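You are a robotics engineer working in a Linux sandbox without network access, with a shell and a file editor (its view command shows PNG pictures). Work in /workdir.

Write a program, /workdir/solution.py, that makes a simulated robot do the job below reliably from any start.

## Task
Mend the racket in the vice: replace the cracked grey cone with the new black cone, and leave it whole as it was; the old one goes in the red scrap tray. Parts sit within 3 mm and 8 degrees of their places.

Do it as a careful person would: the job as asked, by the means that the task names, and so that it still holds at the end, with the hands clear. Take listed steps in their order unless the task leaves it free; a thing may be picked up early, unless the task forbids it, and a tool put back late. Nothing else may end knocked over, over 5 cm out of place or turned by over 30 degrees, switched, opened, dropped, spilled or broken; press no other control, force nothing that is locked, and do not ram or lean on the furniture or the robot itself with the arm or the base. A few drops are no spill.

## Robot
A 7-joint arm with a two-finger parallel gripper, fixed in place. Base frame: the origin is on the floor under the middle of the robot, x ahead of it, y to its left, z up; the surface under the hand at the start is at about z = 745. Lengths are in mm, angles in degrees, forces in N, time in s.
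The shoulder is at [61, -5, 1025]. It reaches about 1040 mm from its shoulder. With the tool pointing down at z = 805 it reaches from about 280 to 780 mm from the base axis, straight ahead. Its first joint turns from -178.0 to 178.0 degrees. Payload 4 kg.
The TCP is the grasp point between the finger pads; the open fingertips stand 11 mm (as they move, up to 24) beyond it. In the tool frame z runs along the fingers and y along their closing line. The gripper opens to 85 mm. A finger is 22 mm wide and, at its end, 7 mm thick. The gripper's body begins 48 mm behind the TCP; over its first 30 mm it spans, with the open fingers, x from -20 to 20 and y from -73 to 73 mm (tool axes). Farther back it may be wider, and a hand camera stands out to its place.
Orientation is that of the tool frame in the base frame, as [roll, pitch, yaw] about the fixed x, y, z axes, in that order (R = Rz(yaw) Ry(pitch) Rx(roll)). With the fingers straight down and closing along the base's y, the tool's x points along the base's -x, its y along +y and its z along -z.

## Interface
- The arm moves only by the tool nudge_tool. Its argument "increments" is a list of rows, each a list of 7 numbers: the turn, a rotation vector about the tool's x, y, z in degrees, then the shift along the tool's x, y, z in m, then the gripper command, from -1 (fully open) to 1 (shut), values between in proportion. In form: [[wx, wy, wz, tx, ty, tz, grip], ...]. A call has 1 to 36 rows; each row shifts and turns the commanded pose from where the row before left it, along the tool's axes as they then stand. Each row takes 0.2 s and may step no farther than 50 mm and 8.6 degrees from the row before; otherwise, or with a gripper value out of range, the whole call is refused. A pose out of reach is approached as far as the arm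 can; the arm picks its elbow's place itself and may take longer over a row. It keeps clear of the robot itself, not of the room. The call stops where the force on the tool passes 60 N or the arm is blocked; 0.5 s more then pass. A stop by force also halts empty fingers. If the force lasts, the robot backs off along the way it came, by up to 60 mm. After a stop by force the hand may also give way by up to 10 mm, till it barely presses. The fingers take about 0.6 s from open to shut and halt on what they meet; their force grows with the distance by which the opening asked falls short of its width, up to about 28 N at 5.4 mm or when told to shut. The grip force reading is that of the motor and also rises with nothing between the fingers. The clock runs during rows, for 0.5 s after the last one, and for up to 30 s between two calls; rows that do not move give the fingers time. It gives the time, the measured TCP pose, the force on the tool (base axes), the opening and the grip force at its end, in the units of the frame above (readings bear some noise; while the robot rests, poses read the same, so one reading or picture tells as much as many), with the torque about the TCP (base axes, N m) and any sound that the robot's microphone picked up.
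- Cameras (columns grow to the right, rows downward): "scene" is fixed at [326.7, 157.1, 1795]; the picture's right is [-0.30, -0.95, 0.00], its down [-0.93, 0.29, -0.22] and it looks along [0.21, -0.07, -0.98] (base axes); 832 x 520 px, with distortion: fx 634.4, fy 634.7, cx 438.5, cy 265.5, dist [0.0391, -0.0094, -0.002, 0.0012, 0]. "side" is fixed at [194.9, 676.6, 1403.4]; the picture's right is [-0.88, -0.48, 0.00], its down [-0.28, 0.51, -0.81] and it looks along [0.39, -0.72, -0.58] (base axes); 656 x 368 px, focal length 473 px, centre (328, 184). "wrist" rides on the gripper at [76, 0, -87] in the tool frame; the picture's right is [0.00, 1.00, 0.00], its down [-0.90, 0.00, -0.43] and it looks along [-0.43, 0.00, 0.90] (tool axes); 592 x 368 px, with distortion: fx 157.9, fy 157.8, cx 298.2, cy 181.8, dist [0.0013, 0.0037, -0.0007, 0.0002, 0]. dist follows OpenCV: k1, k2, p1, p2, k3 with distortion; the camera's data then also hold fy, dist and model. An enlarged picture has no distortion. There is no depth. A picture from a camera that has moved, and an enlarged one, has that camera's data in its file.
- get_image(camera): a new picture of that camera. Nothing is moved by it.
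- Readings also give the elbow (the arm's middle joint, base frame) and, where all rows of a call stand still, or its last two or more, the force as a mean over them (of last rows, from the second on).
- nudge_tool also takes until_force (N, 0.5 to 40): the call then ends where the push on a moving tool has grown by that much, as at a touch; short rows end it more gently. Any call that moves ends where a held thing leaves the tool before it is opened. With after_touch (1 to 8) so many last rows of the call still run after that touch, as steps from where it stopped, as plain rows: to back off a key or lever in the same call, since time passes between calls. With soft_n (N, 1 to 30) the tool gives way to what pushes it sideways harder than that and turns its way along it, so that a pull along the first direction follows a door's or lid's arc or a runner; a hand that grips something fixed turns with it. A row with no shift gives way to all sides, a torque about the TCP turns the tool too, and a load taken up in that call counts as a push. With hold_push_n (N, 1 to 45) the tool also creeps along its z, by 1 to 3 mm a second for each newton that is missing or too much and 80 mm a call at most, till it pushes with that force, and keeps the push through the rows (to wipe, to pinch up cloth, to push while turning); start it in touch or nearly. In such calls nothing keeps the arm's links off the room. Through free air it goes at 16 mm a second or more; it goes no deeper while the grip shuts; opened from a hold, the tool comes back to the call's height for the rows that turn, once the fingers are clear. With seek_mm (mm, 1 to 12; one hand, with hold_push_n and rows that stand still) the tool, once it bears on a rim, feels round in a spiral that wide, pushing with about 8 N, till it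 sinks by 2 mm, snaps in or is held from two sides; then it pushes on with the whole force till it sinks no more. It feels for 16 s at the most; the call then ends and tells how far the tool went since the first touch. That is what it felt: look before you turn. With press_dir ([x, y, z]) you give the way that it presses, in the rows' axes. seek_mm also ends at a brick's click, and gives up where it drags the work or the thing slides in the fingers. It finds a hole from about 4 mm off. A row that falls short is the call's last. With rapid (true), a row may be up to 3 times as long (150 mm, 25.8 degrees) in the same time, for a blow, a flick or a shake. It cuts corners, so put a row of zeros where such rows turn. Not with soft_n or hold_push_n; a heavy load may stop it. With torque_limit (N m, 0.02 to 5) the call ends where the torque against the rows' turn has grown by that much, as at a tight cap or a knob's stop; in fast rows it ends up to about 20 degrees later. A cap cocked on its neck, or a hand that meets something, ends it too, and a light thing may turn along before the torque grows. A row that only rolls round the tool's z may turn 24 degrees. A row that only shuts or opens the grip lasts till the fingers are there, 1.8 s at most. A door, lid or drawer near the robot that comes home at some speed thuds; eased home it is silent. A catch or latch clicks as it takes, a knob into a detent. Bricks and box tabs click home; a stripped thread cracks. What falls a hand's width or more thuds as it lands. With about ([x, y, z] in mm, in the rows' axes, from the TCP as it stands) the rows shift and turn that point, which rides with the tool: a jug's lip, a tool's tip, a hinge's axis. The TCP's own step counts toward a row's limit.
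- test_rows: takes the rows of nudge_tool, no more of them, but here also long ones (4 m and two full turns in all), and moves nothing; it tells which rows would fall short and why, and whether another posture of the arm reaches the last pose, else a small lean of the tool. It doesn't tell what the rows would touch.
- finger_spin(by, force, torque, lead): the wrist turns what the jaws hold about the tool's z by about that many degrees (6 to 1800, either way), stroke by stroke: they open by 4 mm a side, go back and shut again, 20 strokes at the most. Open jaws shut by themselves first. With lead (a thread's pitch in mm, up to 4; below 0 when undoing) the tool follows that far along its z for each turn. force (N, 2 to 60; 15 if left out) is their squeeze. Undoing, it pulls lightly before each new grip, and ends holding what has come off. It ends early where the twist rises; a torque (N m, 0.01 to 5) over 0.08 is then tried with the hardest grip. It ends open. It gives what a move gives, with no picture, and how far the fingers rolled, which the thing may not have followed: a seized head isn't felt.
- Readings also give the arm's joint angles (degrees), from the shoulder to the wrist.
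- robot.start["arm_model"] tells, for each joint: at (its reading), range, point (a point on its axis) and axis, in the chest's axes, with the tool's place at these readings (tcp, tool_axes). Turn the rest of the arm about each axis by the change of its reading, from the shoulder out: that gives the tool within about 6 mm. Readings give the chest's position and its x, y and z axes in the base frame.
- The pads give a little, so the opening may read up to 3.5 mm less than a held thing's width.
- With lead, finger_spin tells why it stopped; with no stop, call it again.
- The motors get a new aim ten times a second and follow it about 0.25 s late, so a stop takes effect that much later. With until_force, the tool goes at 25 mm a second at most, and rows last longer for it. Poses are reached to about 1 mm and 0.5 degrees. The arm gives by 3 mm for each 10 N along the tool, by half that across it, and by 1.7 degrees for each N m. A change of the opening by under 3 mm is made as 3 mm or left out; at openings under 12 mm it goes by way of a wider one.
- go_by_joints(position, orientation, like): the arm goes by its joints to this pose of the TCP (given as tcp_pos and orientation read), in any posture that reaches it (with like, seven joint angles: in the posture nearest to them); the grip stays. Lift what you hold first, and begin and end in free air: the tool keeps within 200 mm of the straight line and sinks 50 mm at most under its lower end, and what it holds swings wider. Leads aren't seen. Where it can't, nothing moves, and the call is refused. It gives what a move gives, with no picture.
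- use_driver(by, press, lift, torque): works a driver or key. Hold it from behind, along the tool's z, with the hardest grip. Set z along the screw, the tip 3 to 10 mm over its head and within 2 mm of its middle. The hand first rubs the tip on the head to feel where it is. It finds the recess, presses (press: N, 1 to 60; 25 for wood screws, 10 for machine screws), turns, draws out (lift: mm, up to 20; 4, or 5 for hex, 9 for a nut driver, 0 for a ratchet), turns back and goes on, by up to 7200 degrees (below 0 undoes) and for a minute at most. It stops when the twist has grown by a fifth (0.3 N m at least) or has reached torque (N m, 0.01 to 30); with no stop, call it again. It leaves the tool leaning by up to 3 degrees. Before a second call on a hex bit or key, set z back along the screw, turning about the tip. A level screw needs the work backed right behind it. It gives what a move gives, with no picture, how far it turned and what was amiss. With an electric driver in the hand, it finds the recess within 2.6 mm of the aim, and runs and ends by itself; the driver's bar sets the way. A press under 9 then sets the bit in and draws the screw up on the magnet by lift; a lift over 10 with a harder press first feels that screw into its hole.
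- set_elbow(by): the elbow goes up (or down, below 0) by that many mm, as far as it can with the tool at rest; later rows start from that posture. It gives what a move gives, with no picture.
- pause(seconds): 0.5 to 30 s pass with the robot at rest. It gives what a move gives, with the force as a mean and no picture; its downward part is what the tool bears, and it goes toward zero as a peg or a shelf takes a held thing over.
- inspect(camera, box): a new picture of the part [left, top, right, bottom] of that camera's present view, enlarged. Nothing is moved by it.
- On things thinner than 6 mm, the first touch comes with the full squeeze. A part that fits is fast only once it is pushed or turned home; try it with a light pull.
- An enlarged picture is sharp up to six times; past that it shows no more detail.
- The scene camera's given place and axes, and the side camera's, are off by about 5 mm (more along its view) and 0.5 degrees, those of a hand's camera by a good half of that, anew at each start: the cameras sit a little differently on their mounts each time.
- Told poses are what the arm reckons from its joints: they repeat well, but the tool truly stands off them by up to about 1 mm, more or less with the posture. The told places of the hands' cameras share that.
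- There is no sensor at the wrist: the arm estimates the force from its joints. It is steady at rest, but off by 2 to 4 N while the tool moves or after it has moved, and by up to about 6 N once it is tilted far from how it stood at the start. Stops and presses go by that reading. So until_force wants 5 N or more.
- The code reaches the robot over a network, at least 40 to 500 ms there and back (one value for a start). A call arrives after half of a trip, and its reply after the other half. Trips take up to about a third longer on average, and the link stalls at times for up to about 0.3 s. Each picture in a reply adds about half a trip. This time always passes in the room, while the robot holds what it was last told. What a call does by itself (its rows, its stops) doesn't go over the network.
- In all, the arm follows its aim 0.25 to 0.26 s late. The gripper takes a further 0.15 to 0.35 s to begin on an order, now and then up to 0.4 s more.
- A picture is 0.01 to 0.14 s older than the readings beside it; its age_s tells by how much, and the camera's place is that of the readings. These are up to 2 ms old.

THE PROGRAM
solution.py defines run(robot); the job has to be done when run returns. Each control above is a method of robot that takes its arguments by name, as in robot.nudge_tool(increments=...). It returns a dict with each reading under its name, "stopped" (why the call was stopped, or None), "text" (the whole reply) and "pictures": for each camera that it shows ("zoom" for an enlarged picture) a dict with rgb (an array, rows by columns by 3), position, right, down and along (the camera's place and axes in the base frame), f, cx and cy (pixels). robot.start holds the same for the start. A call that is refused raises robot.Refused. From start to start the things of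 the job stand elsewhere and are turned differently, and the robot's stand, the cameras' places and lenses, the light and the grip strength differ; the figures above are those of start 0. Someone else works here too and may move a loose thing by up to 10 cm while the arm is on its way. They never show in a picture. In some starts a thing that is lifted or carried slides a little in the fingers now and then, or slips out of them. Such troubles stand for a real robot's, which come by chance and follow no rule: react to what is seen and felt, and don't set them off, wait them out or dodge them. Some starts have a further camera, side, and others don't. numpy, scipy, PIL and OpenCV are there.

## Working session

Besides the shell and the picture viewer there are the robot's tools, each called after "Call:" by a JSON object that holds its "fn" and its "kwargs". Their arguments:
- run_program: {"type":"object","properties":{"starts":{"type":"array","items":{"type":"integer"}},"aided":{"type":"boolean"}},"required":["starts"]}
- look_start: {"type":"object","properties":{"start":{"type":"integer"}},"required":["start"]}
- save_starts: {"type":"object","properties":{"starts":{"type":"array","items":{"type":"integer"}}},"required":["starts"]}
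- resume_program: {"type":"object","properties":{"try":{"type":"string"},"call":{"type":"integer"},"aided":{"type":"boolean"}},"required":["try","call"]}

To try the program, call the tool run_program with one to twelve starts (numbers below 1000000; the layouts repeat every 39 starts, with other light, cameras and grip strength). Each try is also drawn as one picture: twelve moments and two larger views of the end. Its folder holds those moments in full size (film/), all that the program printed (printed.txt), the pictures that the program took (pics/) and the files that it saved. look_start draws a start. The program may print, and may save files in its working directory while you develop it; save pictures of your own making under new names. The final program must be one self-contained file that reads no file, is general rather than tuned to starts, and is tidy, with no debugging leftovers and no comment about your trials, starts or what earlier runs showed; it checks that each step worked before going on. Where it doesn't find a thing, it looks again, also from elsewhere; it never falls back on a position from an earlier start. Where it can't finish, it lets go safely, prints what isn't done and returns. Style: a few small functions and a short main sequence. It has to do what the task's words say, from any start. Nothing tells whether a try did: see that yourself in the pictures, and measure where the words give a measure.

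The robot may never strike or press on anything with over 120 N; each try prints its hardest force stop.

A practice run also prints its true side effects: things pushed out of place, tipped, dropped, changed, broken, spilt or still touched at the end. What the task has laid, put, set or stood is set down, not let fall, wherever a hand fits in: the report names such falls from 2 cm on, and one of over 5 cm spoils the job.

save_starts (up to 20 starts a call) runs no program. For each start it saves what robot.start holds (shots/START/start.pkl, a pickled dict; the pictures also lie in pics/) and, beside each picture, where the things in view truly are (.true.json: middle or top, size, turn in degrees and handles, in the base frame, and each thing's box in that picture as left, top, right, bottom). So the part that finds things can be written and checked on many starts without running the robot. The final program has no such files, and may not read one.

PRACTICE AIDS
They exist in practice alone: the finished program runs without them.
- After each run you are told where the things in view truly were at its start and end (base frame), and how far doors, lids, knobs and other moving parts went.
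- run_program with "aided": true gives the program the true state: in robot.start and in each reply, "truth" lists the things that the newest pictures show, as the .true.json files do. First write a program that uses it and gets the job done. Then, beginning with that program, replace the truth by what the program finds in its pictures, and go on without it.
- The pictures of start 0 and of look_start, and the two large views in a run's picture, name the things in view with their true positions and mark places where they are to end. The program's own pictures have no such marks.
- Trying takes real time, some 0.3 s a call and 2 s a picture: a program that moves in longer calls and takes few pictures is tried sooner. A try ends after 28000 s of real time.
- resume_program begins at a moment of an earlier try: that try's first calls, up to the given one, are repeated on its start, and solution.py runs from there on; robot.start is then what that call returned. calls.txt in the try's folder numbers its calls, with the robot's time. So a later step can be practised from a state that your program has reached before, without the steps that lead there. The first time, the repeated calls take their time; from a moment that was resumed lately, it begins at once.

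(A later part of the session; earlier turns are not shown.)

Call:
{"fn": "run_program", "kwargs": {"starts": [2000,2001,2002,2003,2004,2005,2006,2007,2008,2009,2010,2011]}}

```text
start 2000: the program ran to its end; ended at 376 s after 283 calls; force stops 0; side effects: none; picture: runs/057_start2000/film.png
truly, at the start (base frame, mm): new black cone middle [546.0, -43.0, 758.0], turned 57.0 degrees; blue collar middle [696.0, 12.0, 804.0], turned -90.0 degrees; orange racket handle middle [696.0, 85.0, 804.0], turned 90.0 degrees; balance ring middle [696.0, 155.0, 804.0], turned -90.0 degrees; white butt cap middle [696.0, 171.0, 805.0], turned -90.0 degrees; cracked grey cone middle [696.0, -17.0, 804.0], turned -90.0 degrees; red scrap tray top [678.0, 133.0, 749.0], turned 68.0 degrees; red scrap tray middle [678.0, 133.0, 759.0], turned 68.0 degrees
truly, at the end (base frame, mm): new black cone middle [696.0, -17.0, 804.0], turned 0.0 degrees; blue collar middle [696.0, 12.0, 804.0], turned -180.0 degrees; orange racket handle middle [696.0, 84.0, 804.0], turned -180.0 degrees; balance ring middle [696.0, 154.0, 804.0], turned -180.0 degrees; white butt cap middle [696.0, 171.0, 805.0], turned 0.0 degrees; cracked grey cone middle [665.0, 120.0, 761.0], turned 162.0 degrees; red scrap tray top [678.0, 133.0, 749.0], turned 68.0 degrees; red scrap tray middle [678.0, 133.0, 759.0], turned 68.0 degrees; handle leaflet middle [873.0, 125.0, 878.0], turned -87.0 degrees
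Done: the parts sit within 1.3 mm and 3.9 degrees, the old cone is in the tray.

start 2001: the program ran to its end; ended at 459 s after 276 calls; force stops 0; side effects: none; picture: runs/057_start2001/film.png
truly, at the start (base frame, mm): new black cone middle [391.0, -107.0, 758.0], turned 95.0 degrees; blue collar middle [596.0, 62.0, 804.0], turned -90.0 degrees; orange racket handle middle [596.0, 135.0, 804.0], turned 90.0 degrees; balance ring middle [596.0, 205.0, 804.0], turned -90.0 degrees; white butt cap middle [596.0, 221.0, 805.0], turned -90.0 degrees; cracked grey cone middle [596.0, 33.0, 804.0], turned -90.0 degrees; red scrap tray top [412.0, 31.0, 749.0], turned -3.0 degrees; red scrap tray middle [412.0, 31.0, 759.0], turned -3.0 degrees
truly, at the end (base frame, mm): new black cone middle [596.0, 33.0, 804.0], turned 180.0 degrees; blue collar middle [596.0, 62.0, 805.0], turned 180.0 degrees; orange racket handle middle [596.0, 134.0, 804.0], turned 179.0 degrees; balance ring middle [596.0, 204.0, 804.0], turned -180.0 degrees; white butt cap middle [596.0, 221.0, 805.0], turned -1.0 degrees; cracked grey cone middle [413.0, 30.0, 761.0], turned 90.0 degrees; red scrap tray top [412.0, 31.0, 749.0], turned -3.0 degrees; handle leaflet middle [860.0, 235.0, 878.0], turned -86.0 degrees; red scrap tray middle [412.0, 31.0, 759.0], turned -3.0 degrees
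Done: the parts sit within 1.3 mm and 1.7 degrees, the old cone is in the tray.

start 2002: the program ran to its end; ended at 347 s after 213 calls; force stops 0; side effects: none; picture: runs/057_start2002/film.png
truly, at the start (base frame, mm): new black cone middle [371.0, -70.0, 758.0], turned 95.0 degrees; blue collar middle [596.0, 62.0, 804.0], turned -90.0 degrees; orange racket handle middle [596.0, 135.0, 804.0], turned 90.0 degrees; balance ring middle [596.0, 205.0, 804.0], turned -90.0 degrees; white butt cap middle [596.0, 221.0, 805.0], turned -90.0 degrees; cracked grey cone middle [596.0, 33.0, 804.0], turned -90.0 degrees; red scrap tray top [624.0, 176.0, 749.0], turned -156.0 degrees; red scrap tray middle [624.0, 176.0, 759.0], turned -156.0 degrees
truly, at the end (base frame, mm): new black cone middle [596.0, 33.0, 804.0], turned -1.0 degrees; blue collar middle [596.0, 62.0, 804.0], turned -179.0 degrees; orange racket handle middle [596.0, 134.0, 804.0], turned 0.0 degrees; balance ring middle [596.0, 204.0, 804.0], turned -180.0 degrees; white butt cap middle [596.0, 221.0, 805.0], turned 0.0 degrees; cracked grey cone middle [643.0, 173.0, 761.0], turned 180.0 degrees; red scrap tray top [624.0, 176.0, 749.0], turned -156.0 degrees; red scrap tray middle [624.0, 176.0, 759.0], turned -156.0 degrees; handle leaflet middle [843.0, 55.0, 878.0], turned -92.0 degrees
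Done: the parts sit within 0.9 mm and 5.2 degrees, the old cone is in the tray.

start 2003: the program ran to its end; ended at 411 s after 222 calls; force stops 0; side effects: none; picture: runs/057_start2003/film.png
truly, at the start (base frame, mm): new black cone middle [497.0, -108.0, 758.0], turned 102.0 degrees; blue collar middle [596.0, 62.0, 804.0], turned -90.0 degrees; orange racket handle middle [596.0, 135.0, 804.0], turned 90.0 degrees; balance ring middle [596.0, 205.0, 804.0], turned -90.0 degrees; white butt cap middle [596.0, 221.0, 805.0], turned -90.0 degrees; cracked grey cone middle [596.0, 33.0, 804.0], turned -90.0 degrees; red scrap tray top [604.0, 295.0, 749.0], turned 1.0 degrees
truly, at the end (base frame, mm): new black cone middle [596.0, 33.0, 805.0], turned -10.0 degrees; blue collar middle [596.0, 62.0, 805.0], turned -1.0 degrees; orange racket handle middle [596.0, 134.0, 804.0], turned -180.0 degrees; balance ring middle [596.0, 204.0, 804.0], turned -180.0 degrees; white butt cap middle [596.0, 221.0, 805.0], turned 0.0 degrees; cracked grey cone middle [589.0, 295.0, 763.0], turned 70.0 degrees; red scrap tray top [604.0, 295.0, 749.0], turned 1.0 degrees; red scrap tray middle [604.0, 295.0, 759.0], turned 1.0 degrees; handle leaflet middle [797.0, 69.0, 878.0], turned -90.0 degrees
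Done: the parts sit within 1.2 mm and 6.4 degrees, the old cone is in the tray.

start 2004: the program ran to its end; ended at 324 s after 212 calls; force stops 0; side effects: none; picture: runs/057_start2004/film.png
truly, at the start (base frame, mm): new black cone middle [616.0, -196.0, 758.0], turned 93.0 degrees; blue collar middle [696.0, 12.0, 804.0], turned -90.0 degrees; orange racket handle middle [696.0, 85.0, 804.0], turned 90.0 degrees; balance ring middle [696.0, 155.0, 804.0], turned -90.0 degrees; white butt cap middle [696.0, 171.0, 805.0], turned -90.0 degrees; cracked grey cone middle [696.0, -17.0, 804.0], turned -90.0 degrees; red scrap tray top [535.0, 10.0, 749.0], turned -169.0 degrees; red scrap tray middle [535.0, 10.0, 759.0], turned -169.0 degrees
truly, at the end (base frame, mm): new black cone middle [696.0, -17.0, 805.0], turned -1.0 degrees; blue collar middle [696.0, 12.0, 804.0], turned -180.0 degrees; orange racket handle middle [696.0, 84.0, 804.0], turned -180.0 degrees; balance ring middle [696.0, 154.0, 804.0], turned 0.0 degrees; white butt cap middle [696.0, 171.0, 805.0], turned -4.0 degrees; cracked grey cone middle [537.0, 8.0, 761.0], turned 90.0 degrees; red scrap tray top [535.0, 10.0, 749.0], turned -169.0 degrees; handle leaflet middle [934.0, 103.0, 878.0], turned -100.0 degrees; red scrap tray middle [535.0, 10.0, 759.0], turned -169.0 degrees
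Done: the parts sit within 1.2 mm and 5.6 degrees, the old cone is in the tray.

start 2005: the program ran to its end; ended at 557 s after 433 calls; force stops 0; side effects: none; picture: runs/057_start2005/film.png
truly, at the start (base frame, mm): new black cone middle [460.0, -86.0, 758.0], turned 58.0 degrees; blue collar middle [646.0, 62.0, 804.0], turned -90.0 degrees; orange racket handle middle [646.0, 134.0, 804.0], turned 90.0 degrees; balance ring middle [646.0, 204.0, 804.0], turned -90.0 degrees; white butt cap middle [646.0, 221.0, 805.0], turned -90.0 degrees; cracked grey cone middle [646.0, 33.0, 804.0], turned -90.0 degrees; red scrap tray top [523.0, 161.0, 749.0], turned -76.0 degrees; red scrap tray middle [523.0, 161.0, 759.0], turned -76.0 degrees
truly, at the end (base frame, mm): new black cone middle [646.0, 32.0, 804.0], turned 0.0 degrees; blue collar middle [646.0, 62.0, 804.0], turned -180.0 degrees; orange racket handle middle [646.0, 134.0, 804.0], turned 0.0 degrees; balance ring middle [646.0, 204.0, 804.0], turned -180.0 degrees; white butt cap middle [646.0, 221.0, 805.0], turned 0.0 degrees; cracked grey cone middle [524.0, 160.0, 761.0], turned -162.0 degrees; red scrap tray top [523.0, 161.0, 749.0], turned -76.0 degrees; handle leaflet middle [806.0, 148.0, 878.0], turned -86.0 degrees; red scrap tray middle [523.0, 161.0, 759.0], turned -76.0 degrees
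Done: the parts sit within 1.1 mm and 5.4 degrees, the old cone is in the tray.

start 2006: the program ran to its end; ended at 420 s after 209 calls; force stops 0; side effects: none; picture: runs/057_start2006/film.png
truly, at the start (base frame, mm): new black cone middle [469.0, -84.0, 758.0], turned 99.0 degrees; blue collar middle [646.0, 112.0, 804.0], turned -90.0 degrees; orange racket handle middle [646.0, 184.0, 804.0], turned 90.0 degrees; balance ring middle [646.0, 254.0, 804.0], turned -90.0 degrees; white butt cap middle [646.0, 271.0, 805.0], turned -90.0 degrees; cracked grey cone middle [646.0, 83.0, 804.0], turned -90.0 degrees; red scrap tray top [613.0, 243.0, 749.0], turned -73.0 degrees; red scrap tray middle [613.0, 243.0, 759.0], turned -73.0 degrees
truly, at the end (base frame, mm): new black cone middle [646.0, 82.0, 805.0], turned -1.0 degrees; blue collar middle [646.0, 112.0, 805.0], turned 0.0 degrees; orange racket handle middle [646.0, 184.0, 804.0], turned 0.0 degrees; balance ring middle [646.0, 254.0, 804.0], turned -180.0 degrees; white butt cap middle [646.0, 271.0, 805.0], turned -2.0 degrees; cracked grey cone middle [603.0, 248.0, 761.0], turned 0.0 degrees; red scrap tray top [613.0, 243.0, 749.0], turned -73.0 degrees; red scrap tray middle [613.0, 243.0, 759.0], turned -73.0 degrees; handle leaflet middle [848.0, 206.0, 878.0], turned -94.0 degrees
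Done: the parts sit within 1.1 mm and 5.0 degrees, the old cone is in the tray.

start 2007: the program ran to its end; ended at 482 s after 302 calls; force stops 0; side effects: none; picture: runs/057_start2007/film.png
truly, at the start (base frame, mm): new black cone middle [476.0, 20.0, 758.0], turned 82.0 degrees; blue collar middle [646.0, 112.0, 804.0], turned -90.0 degrees; orange racket handle middle [646.0, 184.0, 804.0], turned 90.0 degrees; balance ring middle [646.0, 254.0, 804.0], turned -90.0 degrees; white butt cap middle [646.0, 271.0, 805.0], turned -90.0 degrees; cracked grey cone middle [646.0, 83.0, 804.0], turned -90.0 degrees; red scrap tray top [568.0, 268.0, 749.0], turned -126.0 degrees; red scrap tray middle [568.0, 268.0, 759.0], turned -126.0 degrees
truly, at the end (base frame, mm): new black cone middle [646.0, 82.0, 804.0], turned 0.0 degrees; blue collar middle [646.0, 112.0, 804.0], turned -180.0 degrees; orange racket handle middle [646.0, 184.0, 805.0], turned 0.0 degrees; balance ring middle [646.0, 254.0, 804.0], turned 180.0 degrees; white butt cap middle [646.0, 271.0, 805.0], turned 0.0 degrees; cracked grey cone middle [569.0, 268.0, 763.0], turned 51.0 degrees; red scrap tray top [568.0, 268.0, 749.0], turned -126.0 degrees; red scrap tray middle [568.0, 268.0, 759.0], turned -126.0 degrees; handle leaflet middle [834.0, 134.0, 878.0], turned -78.0 degrees
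Done: the parts sit within 1.5 mm and 5.8 degrees, the old cone is in the tray.

start 2008: the program ran to its end; ended at 317 s after 202 calls; force stops 0; side effects: none; picture: runs/057_start2008/film.png
truly, at the start (base frame, mm): new black cone middle [444.0, 46.0, 758.0], turned 60.0 degrees; blue collar middle [696.0, 162.0, 804.0], turned -90.0 degrees; orange racket handle middle [696.0, 235.0, 804.0], turned 90.0 degrees; balance ring middle [696.0, 305.0, 804.0], turned -90.0 degrees; white butt cap middle [696.0, 321.0, 805.0], turned -90.0 degrees; cracked grey cone middle [696.0, 133.0, 804.0], turned -90.0 degrees; red scrap tray top [583.0, 165.0, 749.0], turned -176.0 degrees; red scrap tray middle [583.0, 165.0, 759.0], turned -176.0 degrees
truly, at the end (base frame, mm): new black cone middle [696.0, 133.0, 804.0], turned 0.0 degrees; blue collar middle [696.0, 162.0, 804.0], turned 0.0 degrees; orange racket handle middle [696.0, 234.0, 804.0], turned 0.0 degrees; balance ring middle [696.0, 304.0, 804.0], turned 0.0 degrees; white butt cap middle [696.0, 321.0, 805.0], turned 0.0 degrees; cracked grey cone middle [584.0, 169.0, 761.0], turned 91.0 degrees; red scrap tray top [583.0, 165.0, 749.0], turned -176.0 degrees; red scrap tray middle [583.0, 165.0, 759.0], turned -176.0 degrees; handle leaflet middle [915.0, 145.0, 878.0], turned -97.0 degrees
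Done: the parts sit within 1.4 mm and 5.5 degrees, the old cone is in the tray.

start 2009: the program ran to its end; ended at 586 s after 370 calls; force stops 0; side effects: none; picture: runs/057_start2009/film.png
truly, at the start (base frame, mm): new black cone middle [400.0, -108.0, 758.0], turned 87.0 degrees; blue collar middle [596.0, 62.0, 804.0], turned -90.0 degrees; orange racket handle middle [596.0, 135.0, 804.0], turned 90.0 degrees; balance ring middle [596.0, 205.0, 804.0], turned -90.0 degrees; white butt cap middle [596.0, 221.0, 805.0], turned -90.0 degrees; cracked grey cone middle [596.0, 33.0, 804.0], turned -90.0 degrees; red scrap tray top [665.0, 133.0, 749.0], turned -111.0 degrees; red scrap tray middle [665.0, 133.0, 759.0], turned -111.0 degrees
truly, at the end (base frame, mm): new black cone middle [596.0, 33.0, 804.0], turned 0.0 degrees; blue collar middle [596.0, 62.0, 805.0], turned -180.0 degrees; orange racket handle middle [596.0, 134.0, 804.0], turned -180.0 degrees; balance ring middle [596.0, 204.0, 804.0], turned 179.0 degrees; white butt cap middle [596.0, 221.0, 805.0], turned 0.0 degrees; cracked grey cone middle [665.0, 133.0, 761.0], turned -18.0 degrees; red scrap tray top [665.0, 133.0, 749.0], turned -111.0 degrees; red scrap tray middle [665.0, 133.0, 759.0], turned -111.0 degrees; handle leaflet middle [867.0, 195.0, 878.0], turned -93.0 degrees
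Done: the parts sit within 1.3 mm and 5.2 degrees, the old cone is in the tray.

start 2010: the program ran to its end; ended at 363 s after 244 calls; force stops 0; side effects: none; picture: runs/057_start2010/film.png
truly, at the start (base frame, mm): new black cone middle [522.0, 13.0, 758.0], turned 119.0 degrees; blue collar middle [696.0, 112.0, 804.0], turned -90.0 degrees; orange racket handle middle [696.0, 185.0, 804.0], turned 90.0 degrees; balance ring middle [696.0, 255.0, 804.0], turned -90.0 degrees; white butt cap middle [696.0, 271.0, 805.0], turned -90.0 degrees; cracked grey cone middle [696.0, 83.0, 804.0], turned -90.0 degrees; red scrap tray top [539.0, 151.0, 749.0], turned -56.0 degrees; red scrap tray middle [539.0, 151.0, 759.0], turned -56.0 degrees
truly, at the end (base frame, mm): new black cone middle [696.0, 83.0, 805.0], turned -179.0 degrees; blue collar middle [696.0, 112.0, 805.0], turned -180.0 degrees; orange racket handle middle [696.0, 184.0, 805.0], turned 180.0 degrees; balance ring middle [696.0, 254.0, 804.0], turned 0.0 degrees; white butt cap middle [696.0, 271.0, 805.0], turned 0.0 degrees; cracked grey cone middle [539.0, 151.0, 761.0], turned -144.0 degrees; red scrap tray top [539.0, 151.0, 749.0], turned -56.0 degrees; red scrap tray middle [539.0, 151.0, 759.0], turned -56.0 degrees; handle leaflet middle [922.0, 138.0, 878.0], turned -88.0 degrees
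Done: the parts sit within 1.4 mm and 2.6 degrees, the old cone is in the tray.

start 2011: the program ran to its end; ended at 494 s after 342 calls; force stops 0; side effects: none; picture: runs/057_start2011/film.png
truly, at the start (base frame, mm): new black cone middle [452.0, -51.0, 758.0], turned 79.0 degrees; blue collar middle [596.0, 112.0, 804.0], turned -90.0 degrees; orange racket handle middle [596.0, 184.0, 804.0], turned 90.0 degrees; balance ring middle [596.0, 254.0, 804.0], turned -90.0 degrees; white butt cap middle [596.0, 271.0, 805.0], turned -90.0 degrees; cracked grey cone middle [596.0, 83.0, 804.0], turned -90.0 degrees; red scrap tray top [472.0, 91.0, 749.0], turned -151.0 degrees; red scrap tray middle [472.0, 91.0, 759.0], turned -151.0 degrees
truly, at the end (base frame, mm): new black cone middle [596.0, 82.0, 805.0], turned -1.0 degrees; blue collar middle [596.0, 112.0, 805.0], turned 0.0 degrees; orange racket handle middle [596.0, 184.0, 804.0], turned -180.0 degrees; balance ring middle [596.0, 254.0, 804.0], turned -180.0 degrees; white butt cap middle [596.0, 271.0, 805.0], turned -1.0 degrees; cracked grey cone middle [472.0, 92.0, 761.0], turned 126.0 degrees; red scrap tray top [472.0, 91.0, 749.0], turned -151.0 degrees; handle leaflet middle [801.0, 266.0, 878.0], turned -95.0 degrees; red scrap tray middle [472.0, 91.0, 759.0], turned -151.0 degrees
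Done: the parts sit within 1.3 mm and 3.0 degrees, the old cone is in the tray.
```

```bash
cd /workdir && cmp core.py solution.py && wc -l solution.py && ls runs | tail -15
```

```text
1058 solution.py
056_start1041
056_start1042
056_start1043
057_start2000
057_start2001
057_start2002
057_start2003
057_start2004
057_start2005
057_start2006
057_start2007
057_start2008
057_start2009
057_start2010
057_start2011
```

View /workdir/runs/057_start2000/film.png

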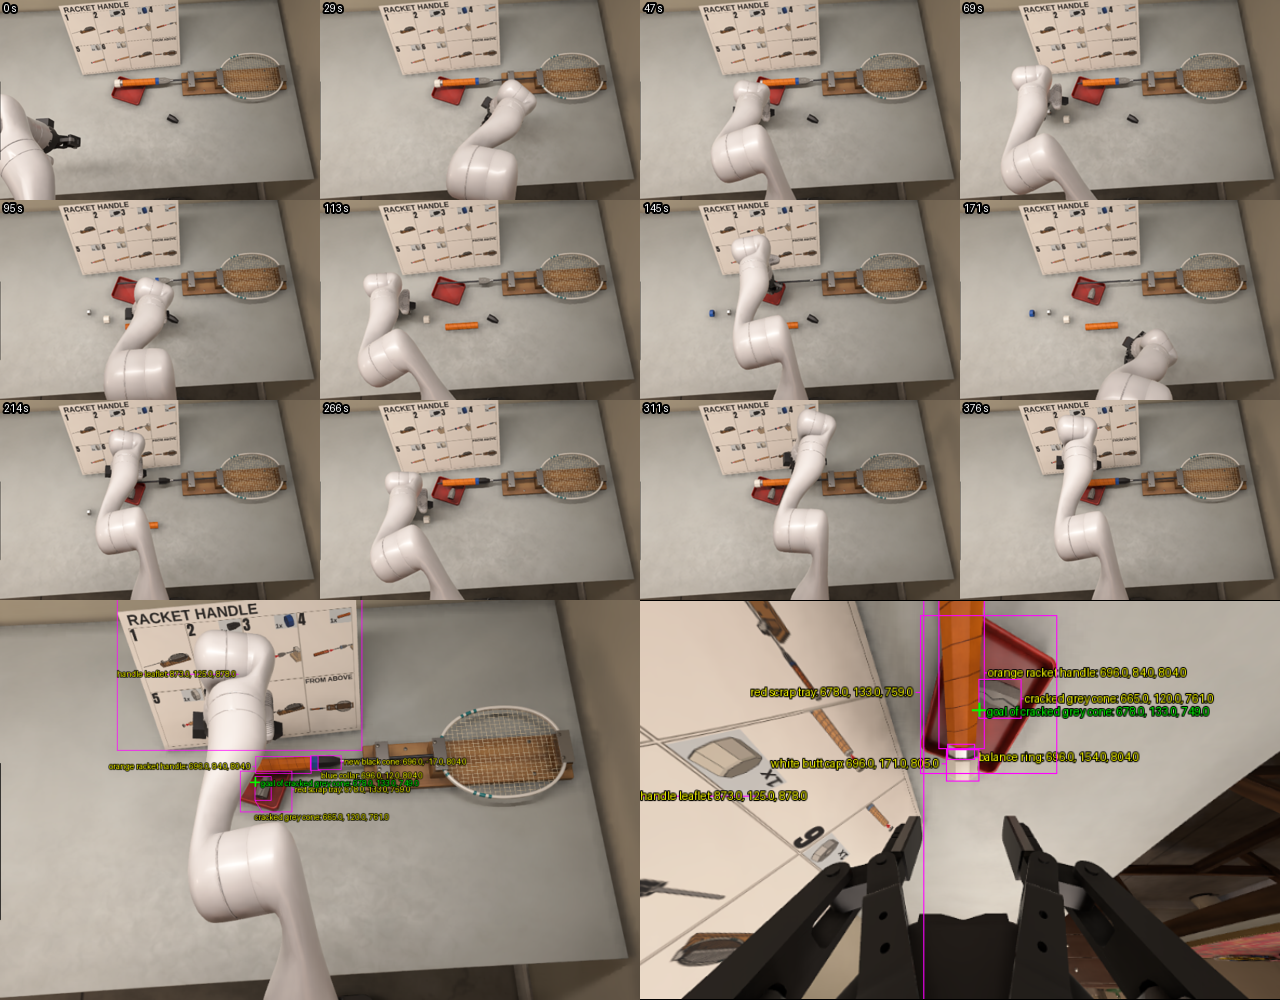

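Call:
{"fn": "run_program", "kwargs": {"starts": [2012,2013,2014,2015,2016,2017,2018,2019,2020,2021,2022,2023]}}

```text
start 2012: the program ran to its end; ended at 676 s after 577 calls; force stops 0; side effects: none; picture: runs/058_start2012/film.png
truly, at the start (base frame, mm): new black cone middle [420.0, -48.0, 758.0], turned 100.0 degrees; blue collar middle [596.0, 12.0, 804.0], turned -90.0 degrees; orange racket handle middle [596.0, 84.0, 804.0], turned 90.0 degrees; balance ring middle [596.0, 154.0, 804.0], turned -90.0 degrees; white butt cap middle [596.0, 171.0, 805.0], turned -90.0 degrees; cracked grey cone middle [596.0, -17.0, 804.0], turned -90.0 degrees; red scrap tray top [566.0, 262.0, 749.0], turned 146.0 degrees; red scrap tray middle [566.0, 262.0, 759.0], turned 146.0 degrees; handle leaflet middle [787.0, 148.0, 878.0], turned -99.0 degrees
truly, at the end (base frame, mm): new black cone middle [596.0, -18.0, 804.0], turned -180.0 degrees; blue collar middle [596.0, 12.0, 805.0], turned 0.0 degrees; orange racket handle middle [596.0, 84.0, 804.0], turned 180.0 degrees; balance ring middle [596.0, 154.0, 804.0], turned 0.0 degrees; white butt cap middle [596.0, 171.0, 805.0], turned 0.0 degrees; cracked grey cone middle [566.0, 262.0, 761.0], turned 54.0 degrees; red scrap tray top [566.0, 262.0, 749.0], turned 146.0 degrees; red scrap tray middle [566.0, 262.0, 759.0], turned 146.0 degrees; handle leaflet middle [787.0, 148.0, 878.0], turned -99.0 degrees
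Done: the parts sit within 1.5 mm and 5.4 degrees, the old cone is in the tray.

start 2013: the program ran to its end; ended at 416 s after 267 calls; force stops 0; side effects: none; picture: runs/058_start2013/film.png
truly, at the start (base frame, mm): new black cone middle [494.0, 110.0, 758.0], turned 122.0 degrees; blue collar middle [646.0, 162.0, 804.0], turned -90.0 degrees; orange racket handle middle [646.0, 235.0, 804.0], turned 90.0 degrees; balance ring middle [646.0, 305.0, 804.0], turned -90.0 degrees; white butt cap middle [646.0, 321.0, 805.0], turned -90.0 degrees; cracked grey cone middle [646.0, 133.0, 804.0], turned -90.0 degrees; red scrap tray top [712.0, 156.0, 749.0], turned -77.0 degrees
truly, at the end (base frame, mm): new black cone middle [646.0, 133.0, 804.0], turned 0.0 degrees; blue collar middle [646.0, 162.0, 804.0], turned 0.0 degrees; orange racket handle middle [646.0, 234.0, 804.0], turned 0.0 degrees; balance ring middle [646.0, 304.0, 804.0], turned 0.0 degrees; white butt cap middle [646.0, 321.0, 805.0], turned 0.0 degrees; cracked grey cone middle [705.0, 147.0, 763.0], turned -54.0 degrees; red scrap tray top [712.0, 156.0, 749.0], turned -77.0 degrees; red scrap tray middle [712.0, 156.0, 759.0], turned -77.0 degrees; handle leaflet middle [909.0, 160.0, 878.0], turned -87.0 degrees
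Done: the parts sit within 1.0 mm and 5.0 degrees, the old cone is in the tray.

start 2014: the program ran to its end; ended at 378 s after 269 calls; force stops 0; side effects: none; picture: runs/058_start2014/film.png
truly, at the start (base frame, mm): new black cone middle [418.0, -38.0, 758.0], turned 61.0 degrees; blue collar middle [646.0, 12.0, 804.0], turned -90.0 degrees; orange racket handle middle [646.0, 85.0, 804.0], turned 90.0 degrees; balance ring middle [646.0, 155.0, 804.0], turned -90.0 degrees; white butt cap middle [646.0, 171.0, 805.0], turned -90.0 degrees; cracked grey cone middle [646.0, -17.0, 804.0], turned -90.0 degrees; red scrap tray top [664.0, 220.0, 749.0], turned 11.0 degrees; red scrap tray middle [664.0, 220.0, 759.0], turned 11.0 degrees
truly, at the end (base frame, mm): new black cone middle [646.0, -17.0, 805.0], turned -179.0 degrees; blue collar middle [646.0, 12.0, 804.0], turned -180.0 degrees; orange racket handle middle [646.0, 84.0, 804.0], turned -180.0 degrees; balance ring middle [646.0, 154.0, 804.0], turned -180.0 degrees; white butt cap middle [646.0, 171.0, 805.0], turned 0.0 degrees; cracked grey cone middle [656.0, 225.0, 761.0], turned -54.0 degrees; red scrap tray top [664.0, 220.0, 749.0], turned 11.0 degrees; red scrap tray middle [664.0, 220.0, 759.0], turned 11.0 degrees; handle leaflet middle [891.0, 120.0, 878.0], turned -88.0 degrees
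Done: the parts sit within 1.3 mm and 4.5 degrees, the old cone is in the tray.

start 2015: the program ran to its end; ended at 295 s after 203 calls; force stops 0; side effects: none; picture: runs/058_start2015/film.png
truly, at the start (base frame, mm): new black cone middle [421.0, -37.0, 758.0], turned 59.0 degrees; blue collar middle [596.0, 162.0, 804.0], turned -90.0 degrees; orange racket handle middle [596.0, 234.0, 804.0], turned 90.0 degrees; balance ring middle [596.0, 304.0, 804.0], turned -90.0 degrees; white butt cap middle [596.0, 321.0, 805.0], turned -90.0 degrees; cracked grey cone middle [596.0, 133.0, 804.0], turned -90.0 degrees; red scrap tray top [495.0, 227.0, 749.0], turned -27.0 degrees; red scrap tray middle [495.0, 227.0, 759.0], turned -27.0 degrees
truly, at the end (base frame, mm): new black cone middle [596.0, 132.0, 805.0], turned -1.0 degrees; blue collar middle [596.0, 162.0, 804.0], turned -180.0 degrees; orange racket handle middle [596.0, 234.0, 805.0], turned 0.0 degrees; balance ring middle [596.0, 304.0, 804.0], turned 0.0 degrees; white butt cap middle [596.0, 321.0, 805.0], turned 0.0 degrees; cracked grey cone middle [496.0, 224.0, 761.0], turned 72.0 degrees; red scrap tray top [495.0, 227.0, 749.0], turned -27.0 degrees; red scrap tray middle [495.0, 227.0, 759.0], turned -27.0 degrees; handle leaflet middle [763.0, 218.0, 878.0], turned -82.0 degrees
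Done: the parts sit within 0.9 mm and 5.8 degrees, the old cone is in the tray.

start 2016: the program ran to its end; ended at 500 s after 384 calls; force stops 0; side effects: none; picture: runs/058_start2016/film.png
truly, at the start (base frame, mm): new black cone middle [375.0, -22.0, 758.0], turned 59.0 degrees; blue collar middle [596.0, 162.0, 804.0], turned -90.0 degrees; orange racket handle middle [596.0, 235.0, 804.0], turned 90.0 degrees; balance ring middle [596.0, 305.0, 804.0], turned -90.0 degrees; white butt cap middle [596.0, 321.0, 805.0], turned -90.0 degrees; cracked grey cone middle [596.0, 133.0, 804.0], turned -90.0 degrees; red scrap tray top [689.0, 301.0, 749.0], turned -23.0 degrees
truly, at the end (base frame, mm): new black cone middle [596.0, 133.0, 804.0], turned -180.0 degrees; blue collar middle [596.0, 162.0, 804.0], turned 0.0 degrees; orange racket handle middle [596.0, 234.0, 805.0], turned -180.0 degrees; balance ring middle [596.0, 304.0, 804.0], turned -180.0 degrees; white butt cap middle [596.0, 321.0, 805.0], turned 0.0 degrees; cracked grey cone middle [689.0, 300.0, 761.0], turned 54.0 degrees; red scrap tray top [689.0, 301.0, 749.0], turned -23.0 degrees; red scrap tray middle [689.0, 301.0, 759.0], turned -23.0 degrees; handle leaflet middle [880.0, 210.0, 878.0], turned -90.0 degrees
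Done: the parts sit within 1.4 mm and 5.0 degrees, the old cone is in the tray.

start 2017: the program ran to its end; ended at 427 s after 280 calls; force stops 0; side effects: none; picture: runs/058_start2017/film.png
truly, at the start (base frame, mm): new black cone middle [398.0, -100.0, 758.0], turned 78.0 degrees; blue collar middle [596.0, 12.0, 804.0], turned -90.0 degrees; orange racket handle middle [596.0, 85.0, 804.0], turned 90.0 degrees; balance ring middle [596.0, 155.0, 804.0], turned -90.0 degrees; white butt cap middle [596.0, 171.0, 805.0], turned -90.0 degrees; cracked grey cone middle [596.0, -17.0, 804.0], turned -90.0 degrees; red scrap tray top [487.0, 44.0, 749.0], turned -162.0 degrees
truly, at the end (base frame, mm): new black cone middle [596.0, -17.0, 804.0], turned 0.0 degrees; blue collar middle [596.0, 12.0, 804.0], turned -180.0 degrees; orange racket handle middle [596.0, 84.0, 804.0], turned 0.0 degrees; balance ring middle [596.0, 154.0, 804.0], turned -180.0 degrees; white butt cap middle [596.0, 171.0, 805.0], turned -1.0 degrees; cracked grey cone middle [487.0, 44.0, 763.0], turned 141.0 degrees; red scrap tray top [487.0, 44.0, 749.0], turned -162.0 degrees; red scrap tray middle [487.0, 44.0, 759.0], turned -162.0 degrees; handle leaflet middle [794.0, -41.0, 878.0], turned -94.0 degrees
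Done: the parts sit within 1.3 mm and 5.4 degrees, the old cone is in the tray.

start 2018: the program ran to its end; ended at 510 s after 414 calls; force stops 0; side effects: none; picture: runs/058_start2018/film.png
truly, at the start (base frame, mm): new black cone middle [383.0, -84.0, 758.0], turned 77.0 degrees; blue collar middle [596.0, 12.0, 804.0], turned -90.0 degrees; orange racket handle middle [596.0, 85.0, 804.0], turned 90.0 degrees; balance ring middle [596.0, 155.0, 804.0], turned -90.0 degrees; white butt cap middle [596.0, 171.0, 805.0], turned -90.0 degrees; cracked grey cone middle [596.0, -17.0, 804.0], turned -90.0 degrees; red scrap tray top [674.0, 30.0, 749.0], turned 62.0 degrees; red scrap tray middle [674.0, 30.0, 759.0], turned 62.0 degrees
truly, at the end (base frame, mm): new black cone middle [596.0, -17.0, 804.0], turned -1.0 degrees; blue collar middle [596.0, 12.0, 805.0], turned -179.0 degrees; orange racket handle middle [596.0, 84.0, 804.0], turned 0.0 degrees; balance ring middle [596.0, 154.0, 804.0], turned -180.0 degrees; white butt cap middle [596.0, 171.0, 805.0], turned -179.0 degrees; cracked grey cone middle [673.0, 29.0, 761.0], turned -18.0 degrees; red scrap tray top [674.0, 30.0, 749.0], turned 62.0 degrees; red scrap tray middle [674.0, 30.0, 759.0], turned 62.0 degrees; handle leaflet middle [871.0, 26.0, 878.0], turned -93.0 degrees
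Done: the parts sit within 1.4 mm and 5.4 degrees, the old cone is in the tray.

start 2019: the program ran to its end; ended at 533 s after 340 calls; force stops 0; side effects: none; picture: runs/058_start2019/film.png
truly, at the start (base frame, mm): new black cone middle [526.0, 103.0, 758.0], turned 65.0 degrees; blue collar middle [646.0, 212.0, 804.0], turned -90.0 degrees; orange racket handle middle [646.0, 284.0, 804.0], turned 90.0 degrees; balance ring middle [646.0, 354.0, 804.0], turned -90.0 degrees; white butt cap middle [646.0, 371.0, 805.0], turned -90.0 degrees; cracked grey cone middle [646.0, 183.0, 804.0], turned -90.0 degrees; red scrap tray top [641.0, 384.0, 749.0], turned 127.0 degrees
truly, at the end (base frame, mm): new black cone middle [646.0, 182.0, 804.0], turned 0.0 degrees; blue collar middle [646.0, 212.0, 804.0], turned 180.0 degrees; orange racket handle middle [646.0, 284.0, 804.0], turned 180.0 degrees; balance ring middle [646.0, 354.0, 804.0], turned 0.0 degrees; white butt cap middle [646.0, 371.0, 805.0], turned -2.0 degrees; cracked grey cone middle [625.0, 406.0, 761.0], turned -54.0 degrees; red scrap tray top [641.0, 384.0, 749.0], turned 127.0 degrees; red scrap tray middle [641.0, 384.0, 759.0], turned 127.0 degrees; handle leaflet middle [902.0, 383.0, 878.0], turned -91.0 degrees
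Done: the parts sit within 1.2 mm and 5.9 degrees, the old cone is in the tray.

start 2020: the program ran to its end; ended at 384 s after 207 calls; force stops 0; side effects: none; picture: runs/058_start2020/film.png
truly, at the start (base frame, mm): new black cone middle [546.0, -237.0, 758.0], turned 52.0 degrees; blue collar middle [696.0, -138.0, 804.0], turned -90.0 degrees; orange racket handle middle [696.0, -65.0, 804.0], turned 90.0 degrees; balance ring middle [696.0, 5.0, 804.0], turned -90.0 degrees; white butt cap middle [696.0, 21.0, 805.0], turned -90.0 degrees; cracked grey cone middle [696.0, -167.0, 804.0], turned -90.0 degrees; red scrap tray top [714.0, -124.0, 749.0], turned -127.0 degrees; red scrap tray middle [714.0, -124.0, 759.0], turned -127.0 degrees
truly, at the end (base frame, mm): new black cone middle [696.0, -167.0, 805.0], turned -6.0 degrees; blue collar middle [696.0, -138.0, 805.0], turned -22.0 degrees; orange racket handle middle [696.0, -66.0, 804.0], turned 0.0 degrees; balance ring middle [696.0, 4.0, 804.0], turned 0.0 degrees; white butt cap middle [696.0, 21.0, 805.0], turned -180.0 degrees; cracked grey cone middle [731.0, -129.0, 761.0], turned 180.0 degrees; red scrap tray middle [714.0, -124.0, 759.0], turned -127.0 degrees; handle leaflet middle [980.0, -14.0, 878.0], turned -91.0 degrees
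Done: the parts sit within 1.3 mm and 4.5 degrees, the old cone is in the tray.

start 2021: the program ran to its end; ended at 486 s after 297 calls; force stops 0; side effects: none; picture: runs/058_start2021/film.png
truly, at the start (base frame, mm): new black cone middle [424.0, -27.0, 758.0], turned 95.0 degrees; blue collar middle [596.0, 62.0, 804.0], turned -90.0 degrees; orange racket handle middle [596.0, 134.0, 804.0], turned 90.0 degrees; balance ring middle [596.0, 204.0, 804.0], turned -90.0 degrees; white butt cap middle [596.0, 221.0, 805.0], turned -90.0 degrees; cracked grey cone middle [596.0, 33.0, 804.0], turned -90.0 degrees; red scrap tray top [628.0, 65.0, 749.0], turned 111.0 degrees; red scrap tray middle [628.0, 65.0, 759.0], turned 111.0 degrees
truly, at the end (base frame, mm): new black cone middle [596.0, 33.0, 804.0], turned -180.0 degrees; blue collar middle [596.0, 62.0, 804.0], turned -180.0 degrees; orange racket handle middle [596.0, 134.0, 804.0], turned 0.0 degrees; balance ring middle [596.0, 204.0, 804.0], turned 0.0 degrees; white butt cap middle [596.0, 221.0, 805.0], turned -1.0 degrees; cracked grey cone middle [640.0, 59.0, 761.0], turned 180.0 degrees; red scrap tray top [628.0, 65.0, 749.0], turned 111.0 degrees; red scrap tray middle [628.0, 65.0, 759.0], turned 111.0 degrees; handle leaflet middle [850.0, 18.0, 878.0], turned -92.0 degrees
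Done: the parts sit within 1.5 mm and 4.3 degrees, the old cone is in the tray.

start 2022: the program ran to its end; ended at 533 s after 393 calls; force stops 0; side effects: none; picture: runs/058_start2022/film.png
truly, at the start (base frame, mm): new black cone middle [622.0, -57.0, 758.0], turned 103.0 degrees; blue collar middle [696.0, 12.0, 804.0], turned -90.0 degrees; orange racket handle middle [696.0, 85.0, 804.0], turned 90.0 degrees; balance ring middle [696.0, 155.0, 804.0], turned -90.0 degrees; white butt cap middle [696.0, 171.0, 805.0], turned -90.0 degrees; cracked grey cone middle [696.0, -17.0, 804.0], turned -90.0 degrees; red scrap tray top [719.0, 210.0, 749.0], turned -175.0 degrees
truly, at the end (base frame, mm): new black cone middle [696.0, -17.0, 804.0], turned 0.0 degrees; blue collar middle [696.0, 12.0, 804.0], turned 0.0 degrees; orange racket handle middle [696.0, 84.0, 804.0], turned 180.0 degrees; balance ring middle [696.0, 154.0, 804.0], turned -180.0 degrees; white butt cap middle [696.0, 171.0, 805.0], turned -3.0 degrees; cracked grey cone middle [704.0, 206.0, 761.0], turned 90.0 degrees; red scrap tray top [719.0, 210.0, 749.0], turned -175.0 degrees; red scrap tray middle [719.0, 210.0, 759.0], turned -175.0 degrees; handle leaflet middle [940.0, 166.0, 878.0], turned -95.0 degrees
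Done: the parts sit within 1.5 mm and 4.6 degrees, the old cone is in the tray.

start 2023: the program ran to its end; ended at 351 s after 213 calls; force stops 0; side effects: none; picture: runs/058_start2023/film.png
truly, at the start (base frame, mm): new black cone middle [487.0, -110.0, 758.0], turned 102.0 degrees; blue collar middle [596.0, 62.0, 804.0], turned -90.0 degrees; orange racket handle middle [596.0, 135.0, 804.0], turned 90.0 degrees; balance ring middle [596.0, 205.0, 804.0], turned -90.0 degrees; white butt cap middle [596.0, 221.0, 805.0], turned -90.0 degrees; cracked grey cone middle [596.0, 33.0, 804.0], turned -90.0 degrees; red scrap tray top [442.0, 49.0, 749.0], turned -143.0 degrees
truly, at the end (base frame, mm): new black cone middle [596.0, 33.0, 805.0], turned -74.0 degrees; blue collar middle [596.0, 62.0, 804.0], turned -178.0 degrees; orange racket handle middle [596.0, 134.0, 804.0], turned -180.0 degrees; balance ring middle [596.0, 204.0, 804.0], turned -180.0 degrees; white butt cap middle [596.0, 221.0, 805.0], turned 0.0 degrees; cracked grey cone middle [442.0, 50.0, 761.0], turned 126.0 degrees; red scrap tray top [442.0, 49.0, 749.0], turned -143.0 degrees; red scrap tray middle [442.0, 49.0, 759.0], turned -143.0 degrees; handle leaflet middle [802.0, 38.0, 878.0], turned -94.0 degrees
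Done: the parts sit within 1.3 mm and 4.7 degrees, the old cone is in the tray.
```

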